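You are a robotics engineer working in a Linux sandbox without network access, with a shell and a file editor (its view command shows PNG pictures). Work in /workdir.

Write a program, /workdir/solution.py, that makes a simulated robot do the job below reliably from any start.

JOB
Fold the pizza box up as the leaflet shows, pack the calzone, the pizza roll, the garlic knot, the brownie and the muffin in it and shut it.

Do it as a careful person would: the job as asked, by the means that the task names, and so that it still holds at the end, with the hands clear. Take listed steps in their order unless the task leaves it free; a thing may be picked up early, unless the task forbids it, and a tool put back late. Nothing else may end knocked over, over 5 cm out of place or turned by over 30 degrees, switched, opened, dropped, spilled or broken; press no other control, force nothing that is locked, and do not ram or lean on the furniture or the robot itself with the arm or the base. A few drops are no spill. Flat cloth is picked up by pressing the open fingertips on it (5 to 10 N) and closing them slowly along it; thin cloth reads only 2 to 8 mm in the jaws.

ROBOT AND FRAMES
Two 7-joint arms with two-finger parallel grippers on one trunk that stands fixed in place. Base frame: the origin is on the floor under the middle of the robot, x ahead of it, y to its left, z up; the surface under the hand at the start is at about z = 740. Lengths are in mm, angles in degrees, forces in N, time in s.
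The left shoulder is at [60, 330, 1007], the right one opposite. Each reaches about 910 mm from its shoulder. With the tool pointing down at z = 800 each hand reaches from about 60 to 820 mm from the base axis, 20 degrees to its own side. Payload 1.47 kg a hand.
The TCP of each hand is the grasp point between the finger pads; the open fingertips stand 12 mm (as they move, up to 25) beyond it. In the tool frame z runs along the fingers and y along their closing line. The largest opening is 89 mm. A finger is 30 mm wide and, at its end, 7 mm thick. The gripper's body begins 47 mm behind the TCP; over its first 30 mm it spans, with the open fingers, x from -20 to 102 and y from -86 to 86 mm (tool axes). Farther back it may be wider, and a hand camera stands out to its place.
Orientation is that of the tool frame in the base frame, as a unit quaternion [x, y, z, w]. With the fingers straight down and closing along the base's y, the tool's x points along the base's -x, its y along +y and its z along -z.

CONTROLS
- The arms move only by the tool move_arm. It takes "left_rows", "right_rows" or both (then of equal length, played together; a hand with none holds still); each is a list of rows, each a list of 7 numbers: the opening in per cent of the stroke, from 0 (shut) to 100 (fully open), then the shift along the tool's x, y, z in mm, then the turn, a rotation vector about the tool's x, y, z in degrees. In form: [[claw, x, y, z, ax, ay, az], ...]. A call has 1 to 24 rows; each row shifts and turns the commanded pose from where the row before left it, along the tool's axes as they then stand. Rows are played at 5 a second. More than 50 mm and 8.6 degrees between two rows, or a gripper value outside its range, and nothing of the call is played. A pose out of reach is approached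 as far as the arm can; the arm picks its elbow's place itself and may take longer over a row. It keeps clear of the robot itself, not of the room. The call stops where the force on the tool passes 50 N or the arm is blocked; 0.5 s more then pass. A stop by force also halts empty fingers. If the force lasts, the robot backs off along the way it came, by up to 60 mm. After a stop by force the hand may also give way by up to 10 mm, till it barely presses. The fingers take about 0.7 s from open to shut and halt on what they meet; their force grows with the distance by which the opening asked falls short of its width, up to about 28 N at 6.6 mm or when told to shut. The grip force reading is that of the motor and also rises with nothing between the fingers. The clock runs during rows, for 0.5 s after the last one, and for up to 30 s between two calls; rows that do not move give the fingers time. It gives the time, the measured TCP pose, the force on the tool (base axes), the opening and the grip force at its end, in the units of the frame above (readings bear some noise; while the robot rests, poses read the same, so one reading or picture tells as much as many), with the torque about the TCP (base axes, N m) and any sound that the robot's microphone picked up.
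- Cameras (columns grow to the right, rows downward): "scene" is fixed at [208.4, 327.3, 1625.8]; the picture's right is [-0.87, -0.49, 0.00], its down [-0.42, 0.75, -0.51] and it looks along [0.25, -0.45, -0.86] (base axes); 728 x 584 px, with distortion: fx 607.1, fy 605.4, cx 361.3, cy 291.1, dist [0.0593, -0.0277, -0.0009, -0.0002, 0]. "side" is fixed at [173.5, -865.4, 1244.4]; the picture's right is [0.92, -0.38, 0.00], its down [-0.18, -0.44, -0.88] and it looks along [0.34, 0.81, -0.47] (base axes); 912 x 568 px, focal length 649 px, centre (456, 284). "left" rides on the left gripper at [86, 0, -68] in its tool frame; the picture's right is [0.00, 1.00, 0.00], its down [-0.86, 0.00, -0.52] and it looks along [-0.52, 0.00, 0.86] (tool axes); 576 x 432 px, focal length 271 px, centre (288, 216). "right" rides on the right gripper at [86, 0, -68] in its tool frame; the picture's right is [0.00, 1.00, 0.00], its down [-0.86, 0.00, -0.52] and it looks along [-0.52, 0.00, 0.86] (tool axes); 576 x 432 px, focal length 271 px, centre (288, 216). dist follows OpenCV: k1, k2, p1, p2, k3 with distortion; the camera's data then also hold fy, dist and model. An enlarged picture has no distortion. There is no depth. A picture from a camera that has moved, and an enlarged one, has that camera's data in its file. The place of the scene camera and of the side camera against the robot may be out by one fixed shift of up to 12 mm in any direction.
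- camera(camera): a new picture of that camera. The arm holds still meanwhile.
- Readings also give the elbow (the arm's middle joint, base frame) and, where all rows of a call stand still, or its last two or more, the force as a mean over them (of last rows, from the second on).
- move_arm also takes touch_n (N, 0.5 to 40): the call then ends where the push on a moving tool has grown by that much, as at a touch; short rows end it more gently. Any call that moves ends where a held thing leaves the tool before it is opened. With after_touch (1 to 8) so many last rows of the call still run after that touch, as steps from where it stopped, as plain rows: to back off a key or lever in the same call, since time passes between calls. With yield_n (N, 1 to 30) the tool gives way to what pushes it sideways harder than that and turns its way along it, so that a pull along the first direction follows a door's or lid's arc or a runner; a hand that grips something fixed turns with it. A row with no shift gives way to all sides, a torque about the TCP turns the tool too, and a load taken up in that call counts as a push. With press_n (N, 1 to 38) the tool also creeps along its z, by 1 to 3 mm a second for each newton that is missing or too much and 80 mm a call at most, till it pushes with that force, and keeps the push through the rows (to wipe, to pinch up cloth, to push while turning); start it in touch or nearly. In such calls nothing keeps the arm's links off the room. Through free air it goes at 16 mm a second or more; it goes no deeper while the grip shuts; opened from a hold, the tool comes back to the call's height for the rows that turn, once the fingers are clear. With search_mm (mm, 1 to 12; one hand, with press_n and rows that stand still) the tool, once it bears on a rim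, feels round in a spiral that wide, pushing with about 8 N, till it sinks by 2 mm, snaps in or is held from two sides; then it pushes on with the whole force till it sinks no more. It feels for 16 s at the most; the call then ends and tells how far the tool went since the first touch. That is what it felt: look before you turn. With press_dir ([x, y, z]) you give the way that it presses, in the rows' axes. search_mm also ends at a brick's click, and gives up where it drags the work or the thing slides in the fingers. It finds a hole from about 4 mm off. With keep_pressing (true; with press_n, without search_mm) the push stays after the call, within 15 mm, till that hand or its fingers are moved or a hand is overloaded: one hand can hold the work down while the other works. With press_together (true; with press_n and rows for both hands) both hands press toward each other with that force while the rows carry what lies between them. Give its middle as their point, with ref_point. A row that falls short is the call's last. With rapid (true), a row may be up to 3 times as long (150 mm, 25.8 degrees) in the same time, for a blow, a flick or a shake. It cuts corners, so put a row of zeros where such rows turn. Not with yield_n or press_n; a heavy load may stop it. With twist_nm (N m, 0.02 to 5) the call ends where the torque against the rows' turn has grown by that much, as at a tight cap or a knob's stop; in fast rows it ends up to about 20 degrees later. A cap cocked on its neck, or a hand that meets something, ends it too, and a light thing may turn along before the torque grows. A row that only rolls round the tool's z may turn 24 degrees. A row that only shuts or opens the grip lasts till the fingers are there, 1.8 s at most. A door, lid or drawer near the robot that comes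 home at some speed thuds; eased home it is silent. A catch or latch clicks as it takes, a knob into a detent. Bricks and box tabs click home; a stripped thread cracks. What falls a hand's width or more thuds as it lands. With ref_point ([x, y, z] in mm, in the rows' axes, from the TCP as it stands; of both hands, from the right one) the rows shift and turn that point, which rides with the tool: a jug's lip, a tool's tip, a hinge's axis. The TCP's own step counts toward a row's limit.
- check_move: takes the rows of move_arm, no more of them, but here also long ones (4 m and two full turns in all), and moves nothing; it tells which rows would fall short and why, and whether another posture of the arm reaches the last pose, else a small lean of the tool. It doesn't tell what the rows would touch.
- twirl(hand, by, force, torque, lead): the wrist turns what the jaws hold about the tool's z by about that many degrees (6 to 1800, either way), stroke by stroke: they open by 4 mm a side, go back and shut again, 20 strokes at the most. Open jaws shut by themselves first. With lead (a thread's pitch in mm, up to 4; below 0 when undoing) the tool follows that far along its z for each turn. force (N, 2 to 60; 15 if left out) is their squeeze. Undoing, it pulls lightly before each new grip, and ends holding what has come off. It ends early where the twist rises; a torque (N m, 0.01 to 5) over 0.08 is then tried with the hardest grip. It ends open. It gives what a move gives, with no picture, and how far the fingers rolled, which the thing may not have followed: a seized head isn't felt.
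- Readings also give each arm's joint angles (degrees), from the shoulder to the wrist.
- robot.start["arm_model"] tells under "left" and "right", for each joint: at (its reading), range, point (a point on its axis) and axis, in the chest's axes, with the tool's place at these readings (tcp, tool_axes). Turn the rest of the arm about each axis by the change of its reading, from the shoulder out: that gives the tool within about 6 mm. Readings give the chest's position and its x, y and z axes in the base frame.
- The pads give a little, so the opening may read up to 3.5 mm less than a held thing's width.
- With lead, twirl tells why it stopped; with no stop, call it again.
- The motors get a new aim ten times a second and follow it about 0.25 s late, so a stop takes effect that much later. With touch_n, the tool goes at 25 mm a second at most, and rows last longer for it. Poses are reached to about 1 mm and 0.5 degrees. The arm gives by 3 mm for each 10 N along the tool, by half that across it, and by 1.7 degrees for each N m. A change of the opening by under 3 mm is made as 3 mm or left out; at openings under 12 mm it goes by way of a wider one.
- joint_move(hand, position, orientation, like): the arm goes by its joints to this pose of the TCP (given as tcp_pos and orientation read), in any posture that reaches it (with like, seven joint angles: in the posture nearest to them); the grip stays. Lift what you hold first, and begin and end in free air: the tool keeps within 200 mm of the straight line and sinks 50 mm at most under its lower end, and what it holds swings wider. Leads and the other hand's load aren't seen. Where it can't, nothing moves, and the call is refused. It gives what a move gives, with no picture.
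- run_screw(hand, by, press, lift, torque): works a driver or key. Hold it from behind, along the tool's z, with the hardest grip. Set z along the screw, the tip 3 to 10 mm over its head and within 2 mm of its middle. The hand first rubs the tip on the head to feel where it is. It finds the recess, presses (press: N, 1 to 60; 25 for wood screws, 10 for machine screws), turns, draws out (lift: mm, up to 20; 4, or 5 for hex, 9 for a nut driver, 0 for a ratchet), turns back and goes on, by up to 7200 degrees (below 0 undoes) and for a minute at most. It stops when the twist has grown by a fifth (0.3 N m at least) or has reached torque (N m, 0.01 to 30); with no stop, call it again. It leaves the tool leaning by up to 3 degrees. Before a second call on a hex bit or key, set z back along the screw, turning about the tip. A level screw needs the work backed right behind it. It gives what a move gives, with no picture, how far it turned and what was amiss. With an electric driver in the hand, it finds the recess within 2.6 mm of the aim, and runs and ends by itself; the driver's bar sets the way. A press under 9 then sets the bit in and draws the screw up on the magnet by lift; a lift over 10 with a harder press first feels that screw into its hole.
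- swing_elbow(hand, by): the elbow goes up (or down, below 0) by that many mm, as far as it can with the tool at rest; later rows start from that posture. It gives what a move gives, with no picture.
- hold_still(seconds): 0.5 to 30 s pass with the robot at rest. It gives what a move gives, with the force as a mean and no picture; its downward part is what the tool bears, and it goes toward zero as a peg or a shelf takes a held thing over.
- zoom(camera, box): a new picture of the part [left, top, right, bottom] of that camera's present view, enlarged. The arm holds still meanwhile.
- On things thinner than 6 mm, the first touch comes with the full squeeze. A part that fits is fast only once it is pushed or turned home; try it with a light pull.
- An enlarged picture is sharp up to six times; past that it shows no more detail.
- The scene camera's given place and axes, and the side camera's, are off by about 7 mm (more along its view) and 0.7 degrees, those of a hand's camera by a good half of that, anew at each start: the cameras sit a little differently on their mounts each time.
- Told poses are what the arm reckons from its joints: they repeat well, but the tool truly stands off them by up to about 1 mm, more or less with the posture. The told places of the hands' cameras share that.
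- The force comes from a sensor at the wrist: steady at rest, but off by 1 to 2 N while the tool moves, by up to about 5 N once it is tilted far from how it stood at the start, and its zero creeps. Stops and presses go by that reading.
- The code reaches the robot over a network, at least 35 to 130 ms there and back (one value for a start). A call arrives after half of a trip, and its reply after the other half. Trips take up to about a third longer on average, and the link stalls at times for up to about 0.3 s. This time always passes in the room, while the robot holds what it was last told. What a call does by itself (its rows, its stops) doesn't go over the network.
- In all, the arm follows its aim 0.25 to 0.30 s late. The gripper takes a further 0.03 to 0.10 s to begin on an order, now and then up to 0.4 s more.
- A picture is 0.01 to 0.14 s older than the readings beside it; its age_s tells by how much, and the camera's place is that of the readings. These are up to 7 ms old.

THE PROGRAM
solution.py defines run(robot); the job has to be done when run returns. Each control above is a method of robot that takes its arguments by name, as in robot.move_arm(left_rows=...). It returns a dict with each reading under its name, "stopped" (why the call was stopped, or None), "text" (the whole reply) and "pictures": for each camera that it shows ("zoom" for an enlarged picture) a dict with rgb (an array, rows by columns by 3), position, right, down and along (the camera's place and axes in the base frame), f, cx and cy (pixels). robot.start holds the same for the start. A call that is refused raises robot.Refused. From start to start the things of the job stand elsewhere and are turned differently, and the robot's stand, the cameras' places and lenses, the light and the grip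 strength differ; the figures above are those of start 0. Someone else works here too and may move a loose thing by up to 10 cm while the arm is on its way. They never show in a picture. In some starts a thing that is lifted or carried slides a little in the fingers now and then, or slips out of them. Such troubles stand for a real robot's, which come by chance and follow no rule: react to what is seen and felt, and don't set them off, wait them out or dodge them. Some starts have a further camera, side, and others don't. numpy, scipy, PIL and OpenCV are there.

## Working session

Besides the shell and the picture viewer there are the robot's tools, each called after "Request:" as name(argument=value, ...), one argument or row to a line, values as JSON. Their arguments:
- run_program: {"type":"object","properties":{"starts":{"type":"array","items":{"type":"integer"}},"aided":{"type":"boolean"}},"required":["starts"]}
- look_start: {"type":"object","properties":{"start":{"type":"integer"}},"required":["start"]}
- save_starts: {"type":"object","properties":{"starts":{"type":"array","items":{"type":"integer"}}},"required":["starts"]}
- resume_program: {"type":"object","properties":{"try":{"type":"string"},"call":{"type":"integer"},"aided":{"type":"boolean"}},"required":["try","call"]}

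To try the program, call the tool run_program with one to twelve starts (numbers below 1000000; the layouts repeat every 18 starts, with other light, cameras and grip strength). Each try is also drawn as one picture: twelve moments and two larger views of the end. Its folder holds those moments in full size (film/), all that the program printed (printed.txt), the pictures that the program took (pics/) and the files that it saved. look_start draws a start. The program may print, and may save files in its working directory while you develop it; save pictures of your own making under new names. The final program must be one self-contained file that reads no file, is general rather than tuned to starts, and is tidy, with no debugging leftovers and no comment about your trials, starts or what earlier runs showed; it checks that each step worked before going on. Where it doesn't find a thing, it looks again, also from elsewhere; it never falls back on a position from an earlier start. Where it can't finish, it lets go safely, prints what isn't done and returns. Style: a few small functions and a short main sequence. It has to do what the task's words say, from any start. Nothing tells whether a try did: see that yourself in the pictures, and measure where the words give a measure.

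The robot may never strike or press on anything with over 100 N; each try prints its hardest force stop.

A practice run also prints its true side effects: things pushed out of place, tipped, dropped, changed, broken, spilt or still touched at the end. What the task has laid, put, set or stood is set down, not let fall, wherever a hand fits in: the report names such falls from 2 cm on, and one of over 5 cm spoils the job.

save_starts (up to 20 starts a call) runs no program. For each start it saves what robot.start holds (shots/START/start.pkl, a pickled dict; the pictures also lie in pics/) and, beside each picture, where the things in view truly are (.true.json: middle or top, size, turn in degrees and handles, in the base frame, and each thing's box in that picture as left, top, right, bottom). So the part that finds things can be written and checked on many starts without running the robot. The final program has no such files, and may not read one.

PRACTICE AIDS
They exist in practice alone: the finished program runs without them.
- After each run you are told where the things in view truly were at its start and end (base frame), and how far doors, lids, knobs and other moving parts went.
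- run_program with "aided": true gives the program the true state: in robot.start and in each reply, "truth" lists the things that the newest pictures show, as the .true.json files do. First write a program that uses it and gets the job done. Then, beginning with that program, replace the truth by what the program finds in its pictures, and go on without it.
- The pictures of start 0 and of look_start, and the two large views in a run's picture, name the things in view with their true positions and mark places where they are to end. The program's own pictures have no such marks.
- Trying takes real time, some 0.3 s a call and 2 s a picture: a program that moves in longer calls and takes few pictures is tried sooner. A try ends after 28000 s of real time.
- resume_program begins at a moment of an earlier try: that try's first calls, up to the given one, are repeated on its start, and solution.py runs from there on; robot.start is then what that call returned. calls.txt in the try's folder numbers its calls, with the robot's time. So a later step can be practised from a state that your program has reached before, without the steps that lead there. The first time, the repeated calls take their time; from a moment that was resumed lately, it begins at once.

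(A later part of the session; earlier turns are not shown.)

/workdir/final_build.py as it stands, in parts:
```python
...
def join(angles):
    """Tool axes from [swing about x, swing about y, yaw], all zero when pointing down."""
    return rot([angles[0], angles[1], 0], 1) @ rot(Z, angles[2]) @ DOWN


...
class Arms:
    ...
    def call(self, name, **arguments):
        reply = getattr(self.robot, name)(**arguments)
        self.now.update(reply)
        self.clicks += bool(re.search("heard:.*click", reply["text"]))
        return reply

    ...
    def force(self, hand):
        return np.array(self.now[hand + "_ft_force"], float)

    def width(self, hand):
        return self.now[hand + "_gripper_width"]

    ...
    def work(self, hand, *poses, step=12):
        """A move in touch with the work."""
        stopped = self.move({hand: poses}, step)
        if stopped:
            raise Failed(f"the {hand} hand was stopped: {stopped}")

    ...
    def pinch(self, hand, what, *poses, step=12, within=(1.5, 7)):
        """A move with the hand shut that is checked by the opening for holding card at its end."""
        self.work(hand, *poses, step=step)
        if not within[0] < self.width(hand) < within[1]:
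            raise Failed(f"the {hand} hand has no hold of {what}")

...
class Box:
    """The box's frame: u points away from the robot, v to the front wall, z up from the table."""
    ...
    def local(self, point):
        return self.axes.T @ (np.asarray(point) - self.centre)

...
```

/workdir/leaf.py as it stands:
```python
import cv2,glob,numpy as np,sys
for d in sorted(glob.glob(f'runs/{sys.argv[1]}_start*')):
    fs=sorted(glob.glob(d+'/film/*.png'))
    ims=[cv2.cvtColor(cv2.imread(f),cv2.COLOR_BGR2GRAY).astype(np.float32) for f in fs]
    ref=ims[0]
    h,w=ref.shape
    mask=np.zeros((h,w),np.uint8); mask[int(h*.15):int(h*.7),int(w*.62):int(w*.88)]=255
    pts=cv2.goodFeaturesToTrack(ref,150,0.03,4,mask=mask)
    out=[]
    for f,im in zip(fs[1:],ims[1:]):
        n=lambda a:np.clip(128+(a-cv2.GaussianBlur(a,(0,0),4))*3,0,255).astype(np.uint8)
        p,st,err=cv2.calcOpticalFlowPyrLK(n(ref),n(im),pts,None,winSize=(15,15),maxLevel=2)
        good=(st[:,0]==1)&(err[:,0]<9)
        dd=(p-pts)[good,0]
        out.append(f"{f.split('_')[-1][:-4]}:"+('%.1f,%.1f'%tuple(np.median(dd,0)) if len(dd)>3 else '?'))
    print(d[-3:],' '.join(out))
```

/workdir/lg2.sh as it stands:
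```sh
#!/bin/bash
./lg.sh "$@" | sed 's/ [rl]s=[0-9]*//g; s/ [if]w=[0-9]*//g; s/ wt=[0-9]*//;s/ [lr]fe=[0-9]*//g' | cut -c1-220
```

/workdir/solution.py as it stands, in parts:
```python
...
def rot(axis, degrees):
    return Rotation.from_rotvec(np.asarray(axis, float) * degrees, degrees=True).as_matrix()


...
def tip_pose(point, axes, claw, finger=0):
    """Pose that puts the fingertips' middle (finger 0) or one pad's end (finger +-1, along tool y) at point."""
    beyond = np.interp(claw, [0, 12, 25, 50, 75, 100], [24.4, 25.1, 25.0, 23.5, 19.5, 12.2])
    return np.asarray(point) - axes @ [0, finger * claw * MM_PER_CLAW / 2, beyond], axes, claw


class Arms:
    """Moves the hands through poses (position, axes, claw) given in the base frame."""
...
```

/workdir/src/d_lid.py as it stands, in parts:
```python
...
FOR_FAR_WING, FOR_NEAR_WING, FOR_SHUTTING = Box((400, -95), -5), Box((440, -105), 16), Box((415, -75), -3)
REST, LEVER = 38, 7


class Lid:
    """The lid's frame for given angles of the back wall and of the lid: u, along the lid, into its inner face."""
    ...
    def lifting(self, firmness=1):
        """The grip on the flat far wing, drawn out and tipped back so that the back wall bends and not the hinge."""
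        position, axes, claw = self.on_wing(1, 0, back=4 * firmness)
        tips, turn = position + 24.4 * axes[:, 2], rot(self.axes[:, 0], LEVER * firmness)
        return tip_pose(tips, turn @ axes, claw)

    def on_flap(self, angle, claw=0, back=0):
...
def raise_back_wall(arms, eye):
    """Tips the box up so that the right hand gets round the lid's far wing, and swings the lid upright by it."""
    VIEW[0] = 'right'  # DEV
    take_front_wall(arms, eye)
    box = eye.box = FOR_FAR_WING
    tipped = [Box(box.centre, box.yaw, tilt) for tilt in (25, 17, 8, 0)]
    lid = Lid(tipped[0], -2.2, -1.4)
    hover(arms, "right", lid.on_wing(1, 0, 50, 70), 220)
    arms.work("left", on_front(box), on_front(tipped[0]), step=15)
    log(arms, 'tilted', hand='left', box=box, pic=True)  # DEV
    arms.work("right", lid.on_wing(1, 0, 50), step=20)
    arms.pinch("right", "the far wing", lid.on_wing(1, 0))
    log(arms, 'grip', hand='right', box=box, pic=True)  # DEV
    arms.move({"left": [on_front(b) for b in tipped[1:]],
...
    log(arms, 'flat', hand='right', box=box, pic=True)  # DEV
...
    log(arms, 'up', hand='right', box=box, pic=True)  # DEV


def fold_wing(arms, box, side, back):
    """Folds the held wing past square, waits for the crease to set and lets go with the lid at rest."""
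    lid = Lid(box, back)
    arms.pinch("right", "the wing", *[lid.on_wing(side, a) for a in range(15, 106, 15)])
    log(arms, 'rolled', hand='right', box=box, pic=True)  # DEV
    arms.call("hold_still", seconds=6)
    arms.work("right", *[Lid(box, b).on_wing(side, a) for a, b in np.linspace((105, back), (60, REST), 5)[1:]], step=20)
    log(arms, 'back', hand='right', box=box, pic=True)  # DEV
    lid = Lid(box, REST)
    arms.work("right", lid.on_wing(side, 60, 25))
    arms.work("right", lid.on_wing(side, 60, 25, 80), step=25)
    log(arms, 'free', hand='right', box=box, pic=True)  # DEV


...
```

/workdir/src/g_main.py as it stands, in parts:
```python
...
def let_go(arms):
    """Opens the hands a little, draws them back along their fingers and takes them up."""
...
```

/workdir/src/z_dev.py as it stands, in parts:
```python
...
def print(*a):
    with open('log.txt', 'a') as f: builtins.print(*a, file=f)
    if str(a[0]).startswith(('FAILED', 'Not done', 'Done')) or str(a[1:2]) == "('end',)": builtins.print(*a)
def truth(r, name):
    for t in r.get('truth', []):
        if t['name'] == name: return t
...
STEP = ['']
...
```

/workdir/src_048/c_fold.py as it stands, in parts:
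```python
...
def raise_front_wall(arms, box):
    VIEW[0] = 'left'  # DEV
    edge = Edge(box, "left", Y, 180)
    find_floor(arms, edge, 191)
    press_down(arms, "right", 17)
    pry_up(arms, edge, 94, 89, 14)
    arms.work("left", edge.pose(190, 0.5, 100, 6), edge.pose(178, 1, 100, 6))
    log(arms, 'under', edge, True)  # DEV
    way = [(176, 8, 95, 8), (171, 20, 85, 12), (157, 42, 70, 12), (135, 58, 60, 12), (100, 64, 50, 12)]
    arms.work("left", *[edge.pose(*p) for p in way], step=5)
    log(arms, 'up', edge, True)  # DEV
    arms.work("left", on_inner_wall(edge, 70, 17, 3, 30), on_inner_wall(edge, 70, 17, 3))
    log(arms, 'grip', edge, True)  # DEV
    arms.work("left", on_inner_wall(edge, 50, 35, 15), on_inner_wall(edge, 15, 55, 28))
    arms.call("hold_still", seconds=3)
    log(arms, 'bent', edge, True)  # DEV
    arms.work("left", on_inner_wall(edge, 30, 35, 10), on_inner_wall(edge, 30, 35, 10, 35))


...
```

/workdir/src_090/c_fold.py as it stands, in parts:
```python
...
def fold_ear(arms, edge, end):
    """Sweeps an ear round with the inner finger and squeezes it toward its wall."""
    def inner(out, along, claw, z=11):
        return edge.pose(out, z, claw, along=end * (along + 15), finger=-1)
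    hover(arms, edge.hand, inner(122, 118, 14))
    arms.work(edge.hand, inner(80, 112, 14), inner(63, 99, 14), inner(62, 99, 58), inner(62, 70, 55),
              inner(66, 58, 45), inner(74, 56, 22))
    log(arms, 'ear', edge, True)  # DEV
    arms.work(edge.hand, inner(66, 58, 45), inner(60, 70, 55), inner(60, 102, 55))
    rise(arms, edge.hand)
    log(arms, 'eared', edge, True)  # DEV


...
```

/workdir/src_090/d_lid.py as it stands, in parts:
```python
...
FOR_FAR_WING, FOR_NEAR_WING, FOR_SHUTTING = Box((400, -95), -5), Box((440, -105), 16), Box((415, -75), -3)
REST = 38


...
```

```bash
cd /workdir; for d in runs/102_*; do f=$(find $d -name log.txt | head -1); echo -n "${d#runs/}: "; awk '/^== /{s=$2} /^[a-z]+ p /{t=$1; for(i=1;i<=NF;i++) if($i=="w") w=$(i+1)} /after/{t="end"} /bw~/{printf "%s:%s/%s(w%s) ", (t=="end"? substr(s,1,8):t), substr($1,4),$3,w}' $f | sed 's/fold_ear[^ ]* //; s/lock_fro[^ ]* //; s/grip[^ ]* //' | cut -c1-400; echo; done; grep -h -E "^(tuck|upright|hinge) p" runs/102_*/log.txt runs/102_*/*/log.txt 2>/dev/null | cut -c1-130 | sort -s -k1,1
```

```text
102_start193: fold_fla:28/-0(w26.9) pack:28/-1(w26.9) astride:27/-1(w79.9) tuck:47/3(w7.5) upright:82/9(w7.5) hinge:91/37(w7.5) tuck_fla:91/37(w7.5) guide_wi:91/66(w0.0) press_li:90/92(w0.0) 

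102_start212: fold_fla:21/8(w26.6) pack:21/8(w26.6) astride:17/6(w79.6) tuck:34/19(w7.2) upright:69/25(w7.2) hinge:76/52(w7.2) tuck_fla:75/52(w7.2) guide_wi:84/72(w0.0) press_li:90/92(w0.0) 

102_start215: fold_fla:25/2(w26.7) pack:25/2(w26.7) astride:24/2(w80.1) tuck:43/7(w7.5) upright:77/14(w7.5) hinge:90/37(w7.5) tuck_fla:90/37(w7.5) guide_wi:90/67(w0.0) press_li:90/92(w0.0) 

102_start216: fold_fla:27/-1(w26.8) pack:26/-1(w26.8) astride:26/-1(w80.0) tuck:47/3(w7.6) upright:82/8(w7.6) hinge:91/37(w7.6) tuck_fla:91/37(w7.6) guide_wi:91/66(w0.0) press_li:90/91(w0.0) 

102_start217: fold_fla:22/7(w26.9) pack:22/7(w26.9) astride:21/6(w80.8) tuck:37/15(w7.7) upright:71/22(w7.7) hinge:90/38(w7.7) tuck_fla:90/38(w7.7) guide_wi:90/66(w0.0) press_li:91/91(w0.0) 

102_start33: find_bla:-0/-0(w) fold_fla:25/1(w26.9) pack:25/1(w26.9) astride:24/1(w79.9) tuck:44/5(w7.7) upright:78/13(w7.7) hinge:91/38(w7.7) tuck_fla:91/38(w7.7) guide_wi:90/68(w0.0) press_li:90/92(w0.0) 

hinge p [  0.8  12.8 177. ] e [0.8 0.6 0.4] F [ 0.3 -0.2  0.5] w 7.5 O [0.4 0.2 0.2]
hinge p [  0.5  12.7 177.7] e [0.5 0.6 1.1] F [-0.3  0.7  2.3] w 7.2 O [ 0.1 -0.1  0.1]
hinge p [ -1.8  12.  175.8] e [-1.8 -0.1 -0.8] F [-0.1 -0.7  0.8] w 7.5 O [ 0.3 -0.3 -0.2]
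hinge p [ -1.2  12.2 177.7] e [-1.2 -0.   1.1] F [-0.3 -1.3  0.2] w 7.6 O [0.1 0.2 0. ]
hinge p [ -1.1  13.  175.9] e [-1.1  0.8 -0.7] F [0.5 0.2 2. ] w 7.7 O [-0.4 -0.8 -0.6]
hinge p [ -0.6  11.7 174.3] e [-0.6 -0.5 -2.3] F [0.1 0.  0.1] w 7.7 O [ 0.8 -0.3  0. ]
tuck p [   0.5 -232.4  161.6] e [ 0.5 -0.2  1.4] F [ 0.1 -3.4  3.6] w 7.5 O [0.2 1.4 0.3]
tuck p [   0.9 -232.5  161. ] e [ 0.9 -0.3  0.8] F [-0.1 -0.9  2.8] w 7.2 O [-0.   2.6  0. ]
tuck p [  -0.7 -232.8  160.5] e [-0.7 -0.6  0.3] F [ 0.8 -2.8  2.4] w 7.5 O [0.3 1.9 0.2]
tuck p [  -0.6 -232.9  161.8] e [-0.6 -0.7  1.6] F [-0.7 -2.3  2.2] w 7.6 O [0.  1.6 0.3]
tuck p [  -0.4 -232.7  160.3] e [-0.4 -0.6  0.1] F [ 0.1 -2.4  2.9] w 7.7 O [-0.3  1.3 -0.4]
tuck p [   0.3 -232.9  160.2] e [ 0.3 -0.7  0. ] F [ 0.8 -1.8  1.6] w 7.7 O [0.6 2.2 0.4]
upright p [  0.3 -98.3 211.9] e [ 0.3 -0.5  0. ] F [ 0.6 -1.4  1.5] w 7.5 O [ 0.4 -0.1  0. ]
upright p [  0.5 -97.9 212.5] e [ 0.5 -0.1  0.6] F [-1.   0.   1.6] w 7.2 O [ 0.5 -0.3  0. ]
upright p [ -1.2 -98.6 211.8] e [-1.2 -0.8 -0.1] F [-0.7 -1.4  3.7] w 7.5 O [ 0.3 -0.8  0.1]
upright p [ -0.7 -98.5 212.8] e [-0.7 -0.6  0.9] F [ 0.2 -0.7 -0.5] w 7.6 O [-0.6  0.6  0.3]
upright p [ -0.  -98.7 210.9] e [-0.  -0.9 -1. ] F [ 0.4 -1.5  2.6] w 7.7 O [-1.4 -0.4  0.1]
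upright p [  0.  -97.9 211.7] e [ 0.  -0.1 -0.2] F [-0.8 -0.   3.9] w 7.7 O [1.2 0.9 0.1]
```

```bash
cd /workdir; for n in 212 217 216; do f=$(find runs/102_start$n -name log.txt | head -1); echo "--- $n"; awk '/^== raise_back/{p=1} /^== pack/{p=0} p' $f | grep -v "^ *after\|^== " | sed 's/iw=[0-9]* //; s/fw=[0-9]* //; s/wt=[0-9]* //; s/[lr]fe=[0-9]* //g; s/[lr]s=[0-9]*//g; s/ e \[[^]]*\]//' | cut -c1-125; done
```

```text
--- 212
    find [ 433.9 -158.1   -6. ] share 0.67  ('err', array([-2.1, -4.1, -1. ]))
SHORT left [ 1.   2.9 -2. ] 0.38340144242803137 [72.2, 29.5, -29.3, 107.4, 18.6, 48.2, 27.5]
tilted p [ -0.5 104.4  32.9] F [-0.8  0.   0.2] w 9.7 O [0.  0.8 1.1]
     ([401.0, -86.0, 780.0], 175.0, 24)  
grip p [ 113.6 -268.2  157.3] F [0.1 0.2 1.1] w 3.2 O [-0.3  0.5 -0.3]
     ([401.0, -86.0, 781.0], 175.0, 24)  
flat p [ 115.5 -275.2  110.1] F [ 1.1 -0.8  1.2] w 4.0 O [-0.9  1.8  2.8]
     ([402.0, -95.0, 747.0], 175.0, 3)  
up p [ 114.5 -106.   211.8] F [ 2.3 -2.4 -0.4] w 5.0 O [-2.4  1.9  3.8]
     ([401.0, -94.0, 744.0], 175.0, 1) llw=3  
rolled p [ 76.6 -73.5 209.9] F [ 2.7 -1.  -0.3] w 3.2 O [-1.9  1.5  3.4]
back p [  98.8 -241.   149.4] F [0.7 2.  0.1] w 2.9 O [-1.1  0.   4.4]
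free p [ 112.4 -286.6  214.8] F [-0.1  0.7  0.8] w 22.0 O [0.3 0.1 1.3]
before p [-142.6 -318.5  177.1] F [0.1 0.5 0.7] w 71.6 O [0.6 0.7 4.6]
grip p [-114.1 -257.3  128.9] F [0.4 0.6 0.7] w 3.2 O [-0.9  1.   3.4]
rolled p [ -77.7 -144.6  204. ] F [ 0.2 -0.6  0. ] w 3.2 O [-0.3  1.5  1.9]
back p [ -99.1 -241.3  149.1] F [0.2 0.3 0.4] w 2.9 O [-0.3  0.2  1. ]
free p [-113.  -286.6  215.1] F [0.4 0.7 0.5] w 22.0 O [-0.9  0.4  2.1]
before p [   0.1 -348.1  200.6] F [0.4 0.9 1. ] w 71.3 O [-1.2  0.6  2.8]
grip p [   0.1 -297.6  161.5] F [0.3 0.7 1. ] w 3.2 O [-0.1 -0.2  2.5]
bent p [   0.5 -280.    87.1] F [-0.4 -2.2  1.8] w 3.2 O [0.1 1.1 3.2]
free p [  -0.4 -242.9  224.5] F [0.2 0.3 0.5] w 26.6 O [-0.   0.6  5.7]
        bw~21 lid 8
--- 217
    find [ 430.6 -162.3   -5.1] share 0.56  ('err', array([-2.4, -2.3, -0.1]))
tilted p [ -0.3 105.8  30.7] F [-0.3 -0.  -0.1] w 9.1 O [ 0.1 -0.7  0.9]
     ([402.0, -85.0, 780.0], 175.0, 24)  
grip p [ 114.2 -268.7  157. ] F [-0.1 -0.1  1. ] w 2.9 O [-0.1 -0.2 -0.2]
     ([402.0, -85.0, 781.0], 175.0, 24)  
flat p [ 116.5 -276.2  109.8] F [ 0.7 -3.1  1.1] w 3.5 O [-0.5  2.5  3.1]
     ([403.0, -95.0, 747.0], 175.0, 3)  
up p [ 114.9 -106.2  211.6] F [ 1.1 -3.6 -0.3] w 4.8 O [-1.7  2.8  2.4]
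     ([402.0, -93.0, 743.0], 175.0, 1) llw=2  
rolled p [ 76.9 -74.  209.8] F [ 3.  -3.3  0. ] w 3.2 O [-2.5  2.4  2.2]
back p [  99.9 -241.7  149.3] F [ 1.3 -2.5  2.4] w 2.9 O [-1.9  2.4  1.5]
free p [ 113.3 -287.3  215.3] F [-0.  -0.6  0.5] w 22.1 O [ 0.4 -0.4 -0.5]
before p [-142.1 -319.8  177.3] F [-0.2 -0.7  1.1] w 71.2 O [ 0.  -0.3 -0.2]
grip p [-113.4 -257.9  128.5] F [-0.1 -0.8  1. ] w 2.9 O [-0.3  0.1  0.1]
rolled p [ -76.4 -145.9  204.1] F [-0.8 -1.4 -0.3] w 3.2 O [0.4 0.9 0.1]
back p [ -98.2 -241.2  149.3] F [ 0.4 -0.1  0.1] w 2.9 O [-0.8 -0.6 -0.1]
free p [-112.  -287.7  214.9] F [ 0.2 -1.2  0.9] w 22.1 O [ 0.1 -0.5  0.1]
before p [   1.2 -348.4  200.5] F [ 0.1 -0.7  0.6] w 70.7 O [-0.4 -0.1 -0.1]
grip p [   1.1 -298.7  161.6] F [-0.1 -0.4  0.9] w 3.2 O [-0.  -0.1  0. ]
bent p [   1.4 -279.6   86.9] F [-0.1 -1.2  1.3] w 3.2 O [-0.2  0.6  0.1]
free p [   1.  -243.1  223.7] F [-0.2 -0.3  0. ] w 26.9 O [-0.1 -0.3 -0.1]
        bw~22 lid 7
--- 216
    find [ 428.1 -160.4   -5. ] share 0.67  ('err', array([-2.9, -1.4,  0. ]))
tilted p [  0.1 105.   31.7] F [-0.1 -0.3 -0.6] w 9.1 O [-0.3  0.1  0.5]
     ([402.0, -86.0, 780.0], 175.0, 25)  
grip p [ 113.7 -268.5  157.3] F [-0.7  0.5  0. ] w 2.9 O [ 0.4 -0.7 -0.7]
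     ([403.0, -86.0, 781.0], 175.0, 25)  
flat p [ 115.8 -275.4  109.8] F [ 0.2 -2.4  0.6] w 3.6 O [-0.5  2.1  2.5]
     ([404.0, -95.0, 747.0], 175.0, 3)  
up p [ 114.8 -105.1  211.9] F [ 1.8 -3.7 -1.3] w 4.4 O [-2.   2.8  4.2]
     ([403.0, -93.0, 744.0], 175.0, 1) llw=2  
rolled p [ 77.2 -73.3 209.4] F [ 2.8 -2.1  0.1] w 3.2 O [-1.6  1.2  2.9]
back p [  99.2 -241.4  149.5] F [0.4 0.2 0.7] w 2.9 O [-0.9  0.4  1.4]
free p [ 112.6 -286.7  215.3] F [-0.1  0.1  0.1] w 22.0 O [-0.3 -0.   1.5]
before p [-142.1 -319.8  177.9] F [-0.4 -0.3  0.2] w 71.6 O [-0.2  0.1  0.3]
grip p [-114.1 -257.3  129.8] F [0.1 0.3 0. ] w 2.9 O [-0.4 -0.4  0.4]
rolled p [ -76.4 -145.   205.4] F [-0.3 -0.8  0.1] w 3.2 O [-0.3 -0.1  2.7]
back p [ -98.6 -241.2  149.7] F [0.7 0.7 0.1] w 2.9 O [-0.5  1.   2.5]
free p [-112.8 -286.5  216. ] F [-0.2  0.1  0.2] w 22.0 O [-0.6  0.9  3.3]
before p [   0.9 -348.3  200.7] F [-0.5  0.5  0.2] w 70.9 O [-1.1  0.4  3.1]
grip p [   0.6 -298.2  162. ] F [-0.4  0.4  0.2] w 2.9 O [-0.6  0.6  3.6]
bent p [   1.  -280.    87.2] F [-0.4 -2.2  1.2] w 3.2 O [0.1 0.9 3.1]
free p [  -0.1 -243.1  223.8] F [-0.5 -0.3  0.2] w 26.8 O [-0.8  0.1  2.4]
        bw~27 lid -1
```

```bash
cd /workdir; python3 - <<'EOF'
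s=open('src/z_dev.py').read()
s+='''def lidlog(arms, eye):
    global log
    def log(arms, tag, edge=None, pic=False, hand=None, box=None):
        out = 'unseen'
        for cam in ('right', 'scene', 'left', 'side'):
            try: r = arms.robot.camera(camera=cam)
            except arms.robot.Refused: continue
            l, b = truth(r, 'pizza box lid'), truth(r, 'pizza box')
            if l:
                B = Box(b['centre'], b['yaw'] % 360 - 180) if b else box
                c = B.local(l['centre']); a = np.radians(l['now'])
                out = 'bw~%.0f lid %.1f' % (np.degrees(np.arctan2(c[2] - 1.5, -(c[1] + 94)) - np.arctan2(89 * np.sin(a), 43 + 89 * np.cos(a))), l['now'])
                break
        print(tag, out, 'F', box.axes.T @ arms.force('right'), 'w', arms.width('right'))
    globals()['log'] = log
def brief(arms, eye): print(''.join(l for l in open('log.txt') if ' F ' in l or 'FAIL' in l or 'STOP' in l), 'end')
'''
open('src/z_dev.py','w').write(s)
s=open('src/d_lid.py').read()
s=s.replace('''    arms.call("hold_still", seconds=6)
    arms.work("right", *[Lid(box, b).on_wing''','''    arms.call("hold_still", seconds=6)
    log(arms, 'held', hand='right', box=box, pic=True)  # DEV
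    arms.work("right", *[Lid(box, b).on_wing''')
open('src/d_lid.py','w').write(s)
EOF
./mk.py lidlog,raise_back_wall,fold_far_wing,fold_near_wing,fold_flap,brief 102:212 raise_back_wall
```

```text
resume 102_start212 142
```

Request:
resume_program(
  try="102_start212",
  call=142,
  aided=true,
)

```text
start 212: the program ran to its end; ended at 339 s after 73 calls; force stops 0; side effects: pizza box front is still touched; pizza box inner is still touched; picture: runs/103_start212/film.png
truly, at the start (base frame, mm): pizza box middle [438.0, -112.0, 741.0], turned 158.0 degrees; calzone middle [317.0, 218.0, 764.0], turned -94.0 degrees; pizza box inside top [437.0, -114.0, 743.0], turned 158.0 degrees; pizza roll middle [419.0, 215.0, 763.0], turned -94.0 degrees; garlic knot middle [520.0, 209.0, 763.0], turned -94.0 degrees; brownie middle [363.0, 147.0, 763.0], turned -94.0 degrees; muffin middle [465.0, 140.0, 766.0], turned -94.0 degrees; pizza box right side middle [336.0, -71.0, 741.0], turned to 0.0 degrees (shut 90.0, open 0.0); bread board middle [416.0, 179.0, 746.0], turned -94.0 degrees; pizza box right back ear middle [292.0, -177.0, 741.0], turned to 0.0 degrees (shut 90.0, open 0.0); pizza box back wall middle [394.0, -219.0, 741.0], turned to -0.0 degrees (shut 90.0, open 0.0); pizza box right front ear middle [380.0, 39.0, 741.0], turned to -0.0 degrees (shut 90.0, open 0.0); pizza box front wall middle [482.0, -5.0, 741.0], turned to -0.0 degrees (shut 90.0, open 0.0); pizza box wall top middle [491.0, 18.0, 741.0], turned to 0.0 degrees (shut 90.0, open 0.0); pizza box left side middle [541.0, -154.0, 741.0], turned to 0.0 degrees (shut 90.0, open 0.0); pizza box inner wall middle [500.0, 41.0, 741.0], turned to 0.0 degrees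 (shut 90.0, open 0.0)
truly, at the end (base frame, mm): pizza box middle [441.0, -101.0, 742.0], turned -164.0 degrees; calzone middle [317.0, 218.0, 764.0], turned -94.0 degrees; pizza box inside top [441.0, -103.0, 743.0], turned -164.0 degrees; pizza roll middle [419.0, 215.0, 763.0], turned -94.0 degrees; garlic knot middle [520.0, 209.0, 763.0], turned -94.0 degrees; brownie middle [363.0, 147.0, 763.0], turned -94.0 degrees; muffin middle [465.0, 140.0, 766.0], turned -94.0 degrees; pizza box inner wall middle [416.0, -17.0, 765.0], turned to 102.0 degrees (shut 90.0, open 0.0); pizza box front wall middle [414.0, -11.0, 763.0], turned to 89.9 degrees (shut 90.0, open 0.0); pizza box wall top middle [415.0, -14.0, 785.0], turned to 78.5 degrees (shut 90.0, open 0.0); pizza box left front ear middle [475.0, 4.0, 764.0], turned to 89.6 degrees (shut 90.0, open 0.0); pizza box lid flap middle [520.0, -375.0, 864.0], turned to 66.2 degrees (shut 90.0, open 0.0); pizza box left side middle [527.0, -76.0, 763.0], turned to 88.6 degrees (shut 90.0, open 0.0); pizza box right side middle [355.0, -126.0, 763.0], turned to 88.6 degrees (shut 90.0, open 0.0); pizza box lid middle [500.0, -304.0, 802.0], turned to 10.4 degrees (shut 90.0, open 0.0); pizza box right lid wing middle [409.0, -325.0, 816.0], turned to 59.8 degrees (shut 90.0, open 0.0)
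truly, parts that move: pizza box right side turns from 90 (shut) to 0 (open) degrees: 0 at the start, 0 to 137.3 on the way, 88.6 at the end; pizza box right back ear turns from 90 (shut) to 0 (open) degrees: 0 at the start, -4.2 to 155.8 on the way, 79.9 at the end; pizza box back wall turns from 90 (shut) to 0 (open) degrees: -0 at the start, -0.1 to 0.5 on the way, 0 at the end; pizza box right front ear turns from 90 (shut) to 0 (open) degrees: -0 at the start, -4.1 to 159.8 on the way, 89.6 at the end; pizza box front wall turns from 90 (shut) to 0 (open) degrees: -0 at the start, -0.3 to 90.6 on the way, 89.9 at the end; pizza box wall top turns from 90 (shut) to 0 (open) degrees: 0 at the start, 0 to 81.3 on the way, 78.5 at the end; pizza box left side turns from 90 (shut) to 0 (open) degrees: 0 at the start, 0 to 136.3 on the way, 88.6 at the end; pizza box inner wall turns from 90 (shut) to 0 (open) degrees: 0 at the start, -5.3 to 124.2 on the way, 102 at the end
tilted unseen F [-0.3  0.5  1.4] w 44.6
grip bw~49 lid -1.4 F [-0.3  0.8  1. ] w 2.9
flat bw~27 lid 5.2 F [ 0.2 -0.7  1. ] w 4.0
up bw~70 lid 19.4 F [ 0.4 -2.4  0.2] w 5.0
rolled bw~74 lid 17.3 F [ 3.2 -1.6  1.1] w 3.2
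held bw~74 lid 17.3 F [ 2.8 -1.7  1.2] w 3.2
back bw~28 lid 12.5 F [0.6 1.1 1.4] w 3.2
free unseen F [-0.4  0.8  0.7] w 22.0
before unseen F [-0.   1.   0.8] w 70.9
grip unseen F [-0.1  0.1  0.6] w 3.2
rolled bw~57 lid 12.3 F [-0.3 -1.3  0.7] w 3.2
held bw~57 lid 12.2 F [-0.2 -1.1  0.5] w 3.2
back bw~30 lid 8.6 F [ 0.2 -0.1  1.3] w 2.9
free unseen F [0.  0.7 0.9] w 22.0
before bw~30 lid 8.6 F [-0.2  1.   0.8] w 71.3
grip bw~30 lid 9.4 F [0.5 1.  0.7] w 2.9
bent bw~10 lid 5.1 F [-0.4  5.3  0.3] w 3.6
free bw~20 lid 10.4 F [0.5 0.5 0.1] w 26.6
 end
== end call 215 t 338.4
```

```bash
cd /workdir; python3 - <<'EOF'
s=open('src/d_lid.py').read()
s=s.replace('''    arms.pinch("right", "the far wing", *[Lid(box, a).lifting() for a in (42, 52, 61, 70, 79, 88)], step=20)
''','''    for a in (42, 52, 61, 70, 79, 88): arms.work("right", Lid(box, a).lifting(), step=20); log(arms, 'a%d' % a, hand='right', box=box)  # DEV
    for a in (79, 70, 61, 52, 42): arms.work("right", Lid(box, a).lifting(), step=20); log(arms, 'a%d' % a, hand='right', box=box)  # DEV
    return  # DEV
    arms.pinch("right", "the far wing", *[Lid(box, a).lifting() for a in (42, 52, 61, 70, 79, 88)], step=20)
''')
open('src/d_lid.py','w').write(s)
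s=open('src/z_dev.py').read()
s=s.replace("""'w', arms.width('right'))
    globals()""","""'w', arms.width('right'), 'T %.2f' % (np.array(arms.now['right_ft_torque']) @ box.axes[:, 0]), [round(t['now']) for t in r.get('truth', []) if 'back ear' in t['name']])
    globals()""")
open('src/z_dev.py','w').write(s)
EOF
./mk.py lidlog,raise_back_wall,brief 102:212 raise_back_wall
```

```text
resume 102_start212 142
```

Request:
resume_program(
  try="102_start212",
  call=142,
  aided=true,
)

```text
start 212: the program ran to its end; ended at 286 s after 39 calls; force stops 0; side effects: pizza box front is still touched; pizza box inner is still touched; pizza box left dust is still touched; picture: runs/104_start212/film.png
truly, at the start (base frame, mm): pizza box middle [438.0, -112.0, 741.0], turned 158.0 degrees; calzone middle [317.0, 218.0, 764.0], turned -94.0 degrees; pizza box inside top [437.0, -114.0, 743.0], turned 158.0 degrees; pizza roll middle [419.0, 215.0, 763.0], turned -94.0 degrees; garlic knot middle [520.0, 209.0, 763.0], turned -94.0 degrees; brownie middle [363.0, 147.0, 763.0], turned -94.0 degrees; muffin middle [465.0, 140.0, 766.0], turned -94.0 degrees; pizza box right side middle [336.0, -71.0, 741.0], turned to 0.0 degrees (shut 90.0, open 0.0); bread board middle [416.0, 179.0, 746.0], turned -94.0 degrees; pizza box right back ear middle [292.0, -177.0, 741.0], turned to 0.0 degrees (shut 90.0, open 0.0); pizza box back wall middle [394.0, -219.0, 741.0], turned to -0.0 degrees (shut 90.0, open 0.0); pizza box right front ear middle [380.0, 39.0, 741.0], turned to -0.0 degrees (shut 90.0, open 0.0); pizza box front wall middle [482.0, -5.0, 741.0], turned to -0.0 degrees (shut 90.0, open 0.0); pizza box wall top middle [491.0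, 18.0, 741.0], turned to 0.0 degrees (shut 90.0, open 0.0); pizza box left side middle [541.0, -154.0, 741.0], turned to 0.0 degrees (shut 90.0, open 0.0); pizza box inner wall middle [500.0, 41.0, 741.0], turned to 0.0 degrees (shut 90.0, open 0.0)
truly, at the end (base frame, mm): pizza box middle [402.0, -95.0, 745.0], turned 176.0 degrees; calzone middle [317.0, 218.0, 764.0], turned -94.0 degrees; pizza box inside top [402.0, -97.0, 746.0], turned 176.0 degrees; pizza roll middle [419.0, 215.0, 763.0], turned -94.0 degrees; garlic knot middle [520.0, 209.0, 763.0], turned -94.0 degrees; brownie middle [363.0, 147.0, 763.0], turned -94.0 degrees; muffin middle [465.0, 140.0, 766.0], turned -94.0 degrees; pizza box inner wall middle [408.0, -7.0, 765.0], turned to 101.2 degrees (shut 90.0, open 0.0); pizza box wall top middle [408.0, -4.0, 786.0], turned to 79.3 degrees (shut 90.0, open 0.0); pizza box front wall middle [409.0, -1.0, 764.0], turned to 90.5 degrees (shut 90.0, open 0.0); pizza box right front ear middle [346.0, 1.0, 764.0], turned to 90.0 degrees (shut 90.0, open 0.0); pizza box left front ear middle [471.0, -9.0, 765.0], turned to 90.0 degrees (shut 90.0, open 0.0); pizza box left lid wing middle [487.0, -299.0, 835.0], turned to 0.8 degrees (shut 90.0, open 0.0); pizza box lid flap middle [380.0, -372.0, 899.0], turned to 0.0 degrees (shut 90.0, open 0.0); pizza box right side middle [312.0, -88.0, 766.0], turned to 88.6 degrees (shut 90.0, open 0.0); pizza box left side middle [491.0, -101.0, 767.0], turned to 88.6 degrees (shut 90.0, open 0.0)
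truly, parts that move: pizza box right side turns from 90 (shut) to 0 (open) degrees: 0 at the start, 0 to 88.7 on the way, 88.6 at the end; pizza box right back ear turns from 90 (shut) to 0 (open) degrees: 0 at the start, 0 to 79.9 on the way, 79.9 at the end; pizza box back wall turns from 90 (shut) to 0 (open) degrees: -0 at the start, -0.1 to -0 on the way, 0 at the end; pizza box right front ear turns from 90 (shut) to 0 (open) degrees: -0 at the start, -0 to 90 on the way, 90 at the end; pizza box front wall turns from 90 (shut) to 0 (open) degrees: -0 at the start, -0 to 90.6 on the way, 90.5 at the end; pizza box wall top turns from 90 (shut) to 0 (open) degrees: 0 at the start, 0 to 81.3 on the way, 79.3 at the end; pizza box left side turns from 90 (shut) to 0 (open) degrees: 0 at the start, 0 to 88.7 on the way, 88.6 at the end; pizza box inner wall turns from 90 (shut) to 0 (open) degrees: 0 at the start, 0 to 101.2 on the way, 101.2 at the end
tilted bw~48 lid -1.8 F [-0.1  1.   1.1] w 44.6 T -0.23 []
grip bw~49 lid -1.5 F [-0.1  1.5  1.2] w 2.9 T -0.27 []
flat bw~29 lid 3.4 F [-0.8 -0.9  1. ] w 4.0 T -0.64 []
a42 bw~31 lid 12.7 F [-0. -3.  1.] w 4.7 T -0.62 []
a52 bw~42 lid 11.7 F [ 0.1 -1.8 -0.6] w 5.0 T -0.62 []
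a61 bw~52 lid 9.9 F [-0.2 -2.3 -0.9] w 5.0 T -0.53 []
a70 bw~63 lid 7.4 F [-0.  -1.8 -0.3] w 5.0 T -0.57 []
a79 bw~72 lid 6.7 F [ 0.3 -2.6 -0.3] w 5.0 T -0.57 []
a88 bw~82 lid 5.7 F [-0.  -2.9  0.2] w 4.7 T -0.45 []
a79 bw~76 lid 2.9 F [-0.2 -1.9 -0.3] w 4.7 T -0.53 []
a70 bw~68 lid 1.3 F [-0.1 -1.6 -0.2] w 4.3 T -0.66 []
a61 bw~60 lid 0.4 F [-0.5 -1.5 -0.6] w 4.3 T -0.66 []
a52 bw~53 lid -1.6 F [-0.3 -1.1 -0.4] w 4.0 T -0.57 []
a42 bw~44 lid -3.3 F [-0.3 -0.8 -0.6] w 4.0 T -0.59 []
 end
== end call 181 t 285.8
```

```bash
cd /workdir; python3 - <<'EOF'
s=open('src/d_lid.py').read()
i=s.index('    for a in (42, 52, 61, 70, 79, 88): arms.work'); j=s.index('    arms.pinch("right", "the far wing", *[Lid(box, a).lifting()')
s=s[:i]+s[j:]
open('src/d_lid.py','w').write(s)
s=open('src/c_fold.py').read()
s=s.replace('''    """Sweeps an ear round with the inner finger and squeezes it toward its wall."""''','''    """Sweeps an ear round and squeezes it toward its wall; a back ear for longer, or the back wall would jam on it."""''')
s=s.replace('''    log(arms, 'ear', edge, True)  # DEV
''','''    log(arms, 'ear', edge, True)  # DEV
    if end < 0:
        arms.call("hold_still", seconds=2)
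''')
open('src/c_fold.py','w').write(s)
s=open('src/z_dev.py').read()
s=s.replace("""        out = 'unseen'
""","""        if not box or STEP[0] in ('fold_ears', 'lock_front_wall'): return
        out = 'unseen'
""")
s=s.replace("if ' F ' in l or 'FAIL' in l","if ' F ' in l or 'be=' in l or 'FAIL' in l")
open('src/z_dev.py','w').write(s)
EOF
./mk.py lidlog,fold_ears,raise_front_wall,lock_front_wall,raise_back_wall,fold_far_wing,fold_near_wing,fold_flap,brief 102:212 fold_ears
```

```text
resume 102_start212 61
```

Request:
resume_program(
  try="102_start212",
  call=61,
  aided=true,
)

```text
start 212: the program ran to its end; ended at 343 s after 161 calls; force stops 0; side effects: pizza box front is still touched; pizza box inner is still touched; picture: runs/105_start212/film.png
truly, at the start (base frame, mm): pizza box middle [438.0, -112.0, 741.0], turned 158.0 degrees; calzone middle [317.0, 218.0, 764.0], turned -94.0 degrees; pizza box inside top [437.0, -114.0, 743.0], turned 158.0 degrees; pizza roll middle [419.0, 215.0, 763.0], turned -94.0 degrees; garlic knot middle [520.0, 209.0, 763.0], turned -94.0 degrees; brownie middle [363.0, 147.0, 763.0], turned -94.0 degrees; muffin middle [465.0, 140.0, 766.0], turned -94.0 degrees; pizza box right side middle [336.0, -71.0, 741.0], turned to 0.0 degrees (shut 90.0, open 0.0); bread board middle [416.0, 179.0, 746.0], turned -94.0 degrees; pizza box right back ear middle [292.0, -177.0, 741.0], turned to 0.0 degrees (shut 90.0, open 0.0); pizza box back wall middle [394.0, -219.0, 741.0], turned to -0.0 degrees (shut 90.0, open 0.0); pizza box right front ear middle [380.0, 39.0, 741.0], turned to -0.0 degrees (shut 90.0, open 0.0); pizza box front wall middle [482.0, -5.0, 741.0], turned to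 -0.0 degrees (shut 90.0, open 0.0); pizza box wall top middle [491.0, 18.0, 741.0], turned to 0.0 degrees (shut 90.0, open 0.0); pizza box left side middle [541.0, -154.0, 741.0], turned to 0.0 degrees (shut 90.0, open 0.0); pizza box inner wall middle [500.0, 41.0, 741.0], turned to 0.0 degrees (shut 90.0, open 0.0)
truly, at the end (base frame, mm): pizza box middle [442.0, -103.0, 742.0], turned -164.0 degrees; calzone middle [317.0, 218.0, 764.0], turned -94.0 degrees; pizza box inside top [442.0, -105.0, 743.0], turned -164.0 degrees; pizza roll middle [419.0, 215.0, 763.0], turned -94.0 degrees; garlic knot middle [520.0, 209.0, 763.0], turned -94.0 degrees; brownie middle [363.0, 147.0, 763.0], turned -94.0 degrees; muffin middle [465.0, 140.0, 766.0], turned -94.0 degrees; pizza box inner wall middle [417.0, -19.0, 765.0], turned to 102.5 degrees (shut 90.0, open 0.0); pizza box wall top middle [416.0, -16.0, 785.0], turned to 78.0 degrees (shut 90.0, open 0.0); pizza box front wall middle [415.0, -13.0, 763.0], turned to 89.8 degrees (shut 90.0, open 0.0); pizza box left front ear middle [476.0, 1.0, 764.0], turned to 89.6 degrees (shut 90.0, open 0.0); pizza box lid flap middle [522.0, -382.0, 859.0], turned to 68.4 degrees (shut 90.0, open 0.0); pizza box right side middle [356.0, -128.0, 764.0], turned to 88.6 degrees (shut 90.0, open 0.0); pizza box left side middle [528.0, -78.0, 763.0], turned to 88.6 degrees (shut 90.0, open 0.0); pizza box lid middle [501.0, -307.0, 801.0], turned to -0.6 degrees (shut 90.0, open 0.0); pizza box right lid wing middle [410.0, -329.0, 816.0], turned to 59.8 degrees (shut 90.0, open 0.0)
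truly, parts that move: pizza box right side turns from 90 (shut) to 0 (open) degrees: 0 at the start, 0 to 137.3 on the way, 88.6 at the end; pizza box right back ear turns from 90 (shut) to 0 (open) degrees: 0 at the start, -4.2 to 155.7 on the way, 86.9 at the end; pizza box back wall turns from 90 (shut) to 0 (open) degrees: -0 at the start, -0.4 to 0.5 on the way, 0 at the end; pizza box right front ear turns from 90 (shut) to 0 (open) degrees: -0 at the start, -4.1 to 159.2 on the way, 89.6 at the end; pizza box front wall turns from 90 (shut) to 0 (open) degrees: -0 at the start, -0.3 to 90.7 on the way, 89.8 at the end; pizza box wall top turns from 90 (shut) to 0 (open) degrees: 0 at the start, 0 to 80.8 on the way, 78 at the end; pizza box left side turns from 90 (shut) to 0 (open) degrees: 0 at the start, 0 to 136.3 on the way, 88.6 at the end; pizza box inner wall turns from 90 (shut) to 0 (open) degrees: 0 at the start, -5.1 to 128 on the way, 102.5 at the end
    after ([430.0, -153.0, 741.0], 174.0, 0) rbe=87 lbe=87 rs=79 ls=78 rfe=82 lfe=82
    after ([431.0, -155.0, 741.0], 175.0, 0) iw=60 wt=20 fw=16 rbe=87 lfe=82 rfe=82 lbe=87 rs=79
    after ([435.0, -157.0, 742.0], 174.0, 0) lfe=90 wt=81 iw=98 fw=89 ls=89 rfe=90 rbe=87
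tilted unseen F [-0.2  0.5  1.1] w 45.4 T -0.18 []
grip unseen F [-0.2  0.8  0.8] w 2.9 T -0.22 []
flat unseen F [ 0.5 -1.1  1. ] w 4.0 T -0.65 []
up bw~86 lid 1.2 F [ 1.1 -2.2 -0.3] w 4.3 T -0.51 []
rolled bw~87 lid 2.3 F [ 2.9 -0.7  0.5] w 3.2 T -0.26 []
held bw~86 lid 2.4 F [ 2.7 -0.8  0.3] w 3.2 T -0.28 []
back bw~39 lid -0.1 F [0.6 0.4 1.4] w 2.9 T -0.18 []
free unseen F [0.3 1.1 0.7] w 22.0 T -0.22 []
before unseen F [0.4 0.9 0.5] w 71.6 T -0.15 []
grip unseen F [-0.1  0.7  0.7] w 2.9 T -0.12 []
rolled bw~66 lid 1.8 F [ 0.   0.1 -0.1] w 3.2 T -0.18 []
held bw~66 lid 2.0 F [ 0.2  0.1 -0.1] w 3.2 T -0.17 []
back bw~37 lid 1.3 F [0.7 1.3 2.1] w 2.9 T 0.04 []
free unseen F [0.2 0.9 0.3] w 22.0 T -0.13 []
before bw~36 lid -0.9 F [0.1 1.1 1. ] w 71.3 T -0.22 [87]
grip bw~39 lid -0.8 F [0.3 1.  1.1] w 3.2 T -0.24 []
bent bw~16 lid -1.5 F [-0.5 -0.7  1.7] w 2.9 T 0.07 []
free bw~27 lid -0.6 F [0.4 0.3 0.6] w 26.6 T -0.02 []
 end
== end call 222 t 343.1
```

```bash
cd /workdir; python3 - <<'EOF'
s=open('src/d_lid.py').read()
s=s.replace('REST, LEVER = 38, 7\n','REST = 38\n')
s=s.replace('''        tips, turn = position + 24.4 * axes[:, 2], rot(self.axes[:, 0], LEVER * firmness)
        return tip_pose(tips, turn @ axes, claw)
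''','''        return tip_pose(position + 24.4 * axes[:, 2], rot(self.axes[:, 0], 7 * firmness) @ axes, claw)
''')
s=s.replace('*[Lid(box, a).lifting() for a in (42, 52, 61, 70, 79, 88)], step=20)','*[Lid(box, a).lifting() for a in (42, 52, 61, 70, 79, 88)])')
open('src/d_lid.py','w').write(s)
s=open('src/c_fold.py').read()
s=s.replace('''        arms.call("hold_still", seconds=2)
''','''        arms.call("hold_still", seconds=3)
''')
open('src/c_fold.py','w').write(s)
EOF
./final.py; diff final_090.py solution.py; python3 leaf.py 102; cat clear.py | head -60
```

```text
1065 lines; long: []
584c584
<     """Sweeps an ear round with the inner finger and squeezes it toward its wall."""
---
>     """Sweeps an ear round and squeezes it toward its wall; a back ear for longer, or the back wall would jam on it."""
589a590,591
>     if end < 0:
>         arms.call("hold_still", seconds=3)
748a751,755
>     def lifting(self, firmness=1):
>         """The grip on the flat far wing, drawn out and tipped back so that the back wall bends and not the hinge."""
>         position, axes, claw = self.on_wing(1, 0, back=4 * firmness)
>         return tip_pose(position + 24.4 * axes[:, 2], rot(self.axes[:, 0], 7 * firmness) @ axes, claw)
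> 
794,795c801,802
<                "right": [Lid(b, a).on_wing(1, 0) for b, a in zip(tipped[1:], (8, 20, 32))]}, 15)
<     arms.pinch("right", "the far wing", *[Lid(box, a).on_wing(1, 0) for a in (42, 52, 61, 70, 79, 88)], step=20)
---
>                "right": [Lid(b, a).lifting(a / 32) for b, a in zip(tipped[1:], (8, 20, 32))]}, 15)
>     arms.pinch("right", "the far wing", *[Lid(box, a).lifting() for a in (42, 52, 61, 70, 79, 88)])
1045c1052
<             rise(arms, hand, 200)
---
>             rise(arms, hand, 300)
193 27s:-0.0,0.0 69s:0.0,-0.0 93s:-0.0,0.1 119s:-0.0,0.0 152s:-0.0,0.0 217s:-0.0,0.0 270s:-0.0,0.0 335s:-0.0,0.0 414s:-0.0,0.0 578s:-0.0,0.0 642s:0.0,-0.0
212 27s:-0.0,0.0 61s:-0.0,-0.0 86s:-0.0,0.0 113s:-0.0,0.0 147s:-0.0,-0.0 197s:-0.0,-0.0 252s:-0.0,0.0 317s:-0.0,-0.0 396s:-0.0,0.0 520s:-0.0,0.0 626s:0.0,0.0
215 26s:-0.0,0.1 53s:0.0,0.0 89s:0.0,0.0 115s:0.0,0.1 150s:0.0,0.0 188s:0.0,0.1 244s:0.0,0.0 307s:0.0,0.0 432s:-0.0,0.0 541s:0.0,0.1 635s:0.0,-0.0
216 26s:-0.0,-0.0 68s:-0.0,-0.0 90s:0.0,-0.0 114s:-0.0,-0.0 160s:0.0,-0.0 202s:0.0,-0.0 284s:-0.0,-0.0 349s:0.0,0.0 430s:0.0,-0.0 600s:0.0,-0.0 635s:-0.0,0.0
217 27s:-0.0,0.0 53s:-0.0,-0.0 88s:-0.0,0.0 115s:-0.0,0.0 143s:-0.0,0.0 181s:-0.0,0.0 234s:-0.0,0.0 292s:-0.0,0.0 409s:-0.0,-0.0 509s:-0.0,-0.0 615s:0.0,0.0
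t33 25s:0.0,-0.0 52s:0.0,-0.0 88s:0.0,-0.0 116s:-0.0,-0.0 143s:-0.0,-0.0 181s:-0.0,-0.0 232s:0.0,0.0 292s:-0.0,-0.0 412s:0.0,-0.0 514s:0.0,0.0 614s:0.0,0.0
"""clearance of the hands to the leaflet along the planned paths (mock robot)"""
import sys,importlib,numpy as np,grip,inspect
S=importlib.import_module(sys.argv[1] if len(sys.argv)>1 else 'solution')
from scipy.spatial.transform import Rotation
np.set_printoptions(precision=0,suppress=True,linewidth=200)
LEAVES=[(725,-210,-99),(735,-210,-107),(730,-200,-88),(750,-210,-80)]
def extra():
    a=np.radians(np.arange(0,360,20))
    return np.array([[48*np.cos(t),48*np.sin(t),z] for t in a for z in range(-330,-190,20)])
def clear(pose,leaf):
    A=S.rot(S.Z,leaf[2]+90); o=np.array([leaf[0],leaf[1],740.])+A@[-96.5,0,0]
    B=np.column_stack([A@[0,1,0],A@[0.5,0,0.866],A@[-0.866,0,0.5]])
    r=[]
    W=grip.world(pose); W['wrist']=extra()@pose[1].T+pose[0]
    for n,P in W.items():
        Q=(P-o)@B
        d=np.column_stack([np.maximum(abs(Q[:,0])-210,0),np.maximum(abs(Q[:,1]-153)-153,0)])
        e=np.linalg.norm(d,axis=1)
        r.append((int(np.where(e>0,np.hypot(e,np.maximum(Q[:,2],0)),Q[:,2]).min()),n))
    return min(r)
class Mock(S.Arms):
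    def __init__(s):
        s.clicks=0; s.aim={'left':(np.array([430,100,950.]),S.join([0,0,90]),100),'right':(np.array([430,-300,900.]),S.join([0,0,-90]),100)}
        s.now={'left_joint angles':[0]*7}; s.w=4
    def call(s,name,**k): return {}
    def pose(s,h): return s.aim[h][:2]
    def force(s,h): return np.zeros(3)
    def width(s,h): return 9
    def pinch(s,h,what,*p,step=12,within=0): s.work(h,*p,step=step)
    def touch(s,h,by,n=2): s.move({h:[s.shifted(h,by)]}); return False
    def swing_elbow(s,*a): pass
    def jump(s,h,p,a): s.move({h:[(np.array(p,float),a,s.aim[h][2])]})
    def move(s,ways,step=30,turn=8,**o):
        ends=s.row_ends(ways,20,8)
        for h,ps in ends.items():
            s.aim[h]=ps[-1]
            if h=='right':
                c=[min(clear(p,l) for p in ps[1:] or ps) for l in LEAVES]
                if min(c)[0]<int(sys.argv[2] if len(sys.argv)>2 else 35):
                    f=[f for f in inspect.stack() if f.function not in('move','work','travel','pinch','hover','both','jump','rise','touch')][0]
                    print(f.function,f.lineno,c,'end',clear(ps[-1],LEAVES[0]),ps[-1][0])
class Eye:
    def find_box(s,*a): pass
a=Mock(); e=Eye(); e.box=S.Box(S.HOME,S.HOME_YAW)
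b=e.box
a.aim['right']=S.Edge(b,'right',S.X).pose(89,7,0,finger=0)
a.move({'right':[S.Edge(b,'right',S.X).pose(94,10,100,1.5)]})
for out in (S.X,-S.X): S.fold_ear(a,S.Edge(b,'right',out),-1)
S.step_aside(a,b,'right')
a.aim['right']=S.tip_pose(b.at(0,-170,100),b.axes@S.rot(S.X,5)@S.join([0,0,-90]),0)
for st in (S.raise_back_wall,S.fold_far_wing,S.fold_near_wing,S.fold_flap,S.tuck_flap,S.guide_wings): st(a,e)
```

```bash
cd /workdir; cp solution.py final_106.py; cp -r src src_106; cat final_106.py - > solution.py <<'EOF'


def run(robot):
    let_go(Arms(robot))
EOF
```

```text
(no output)
```

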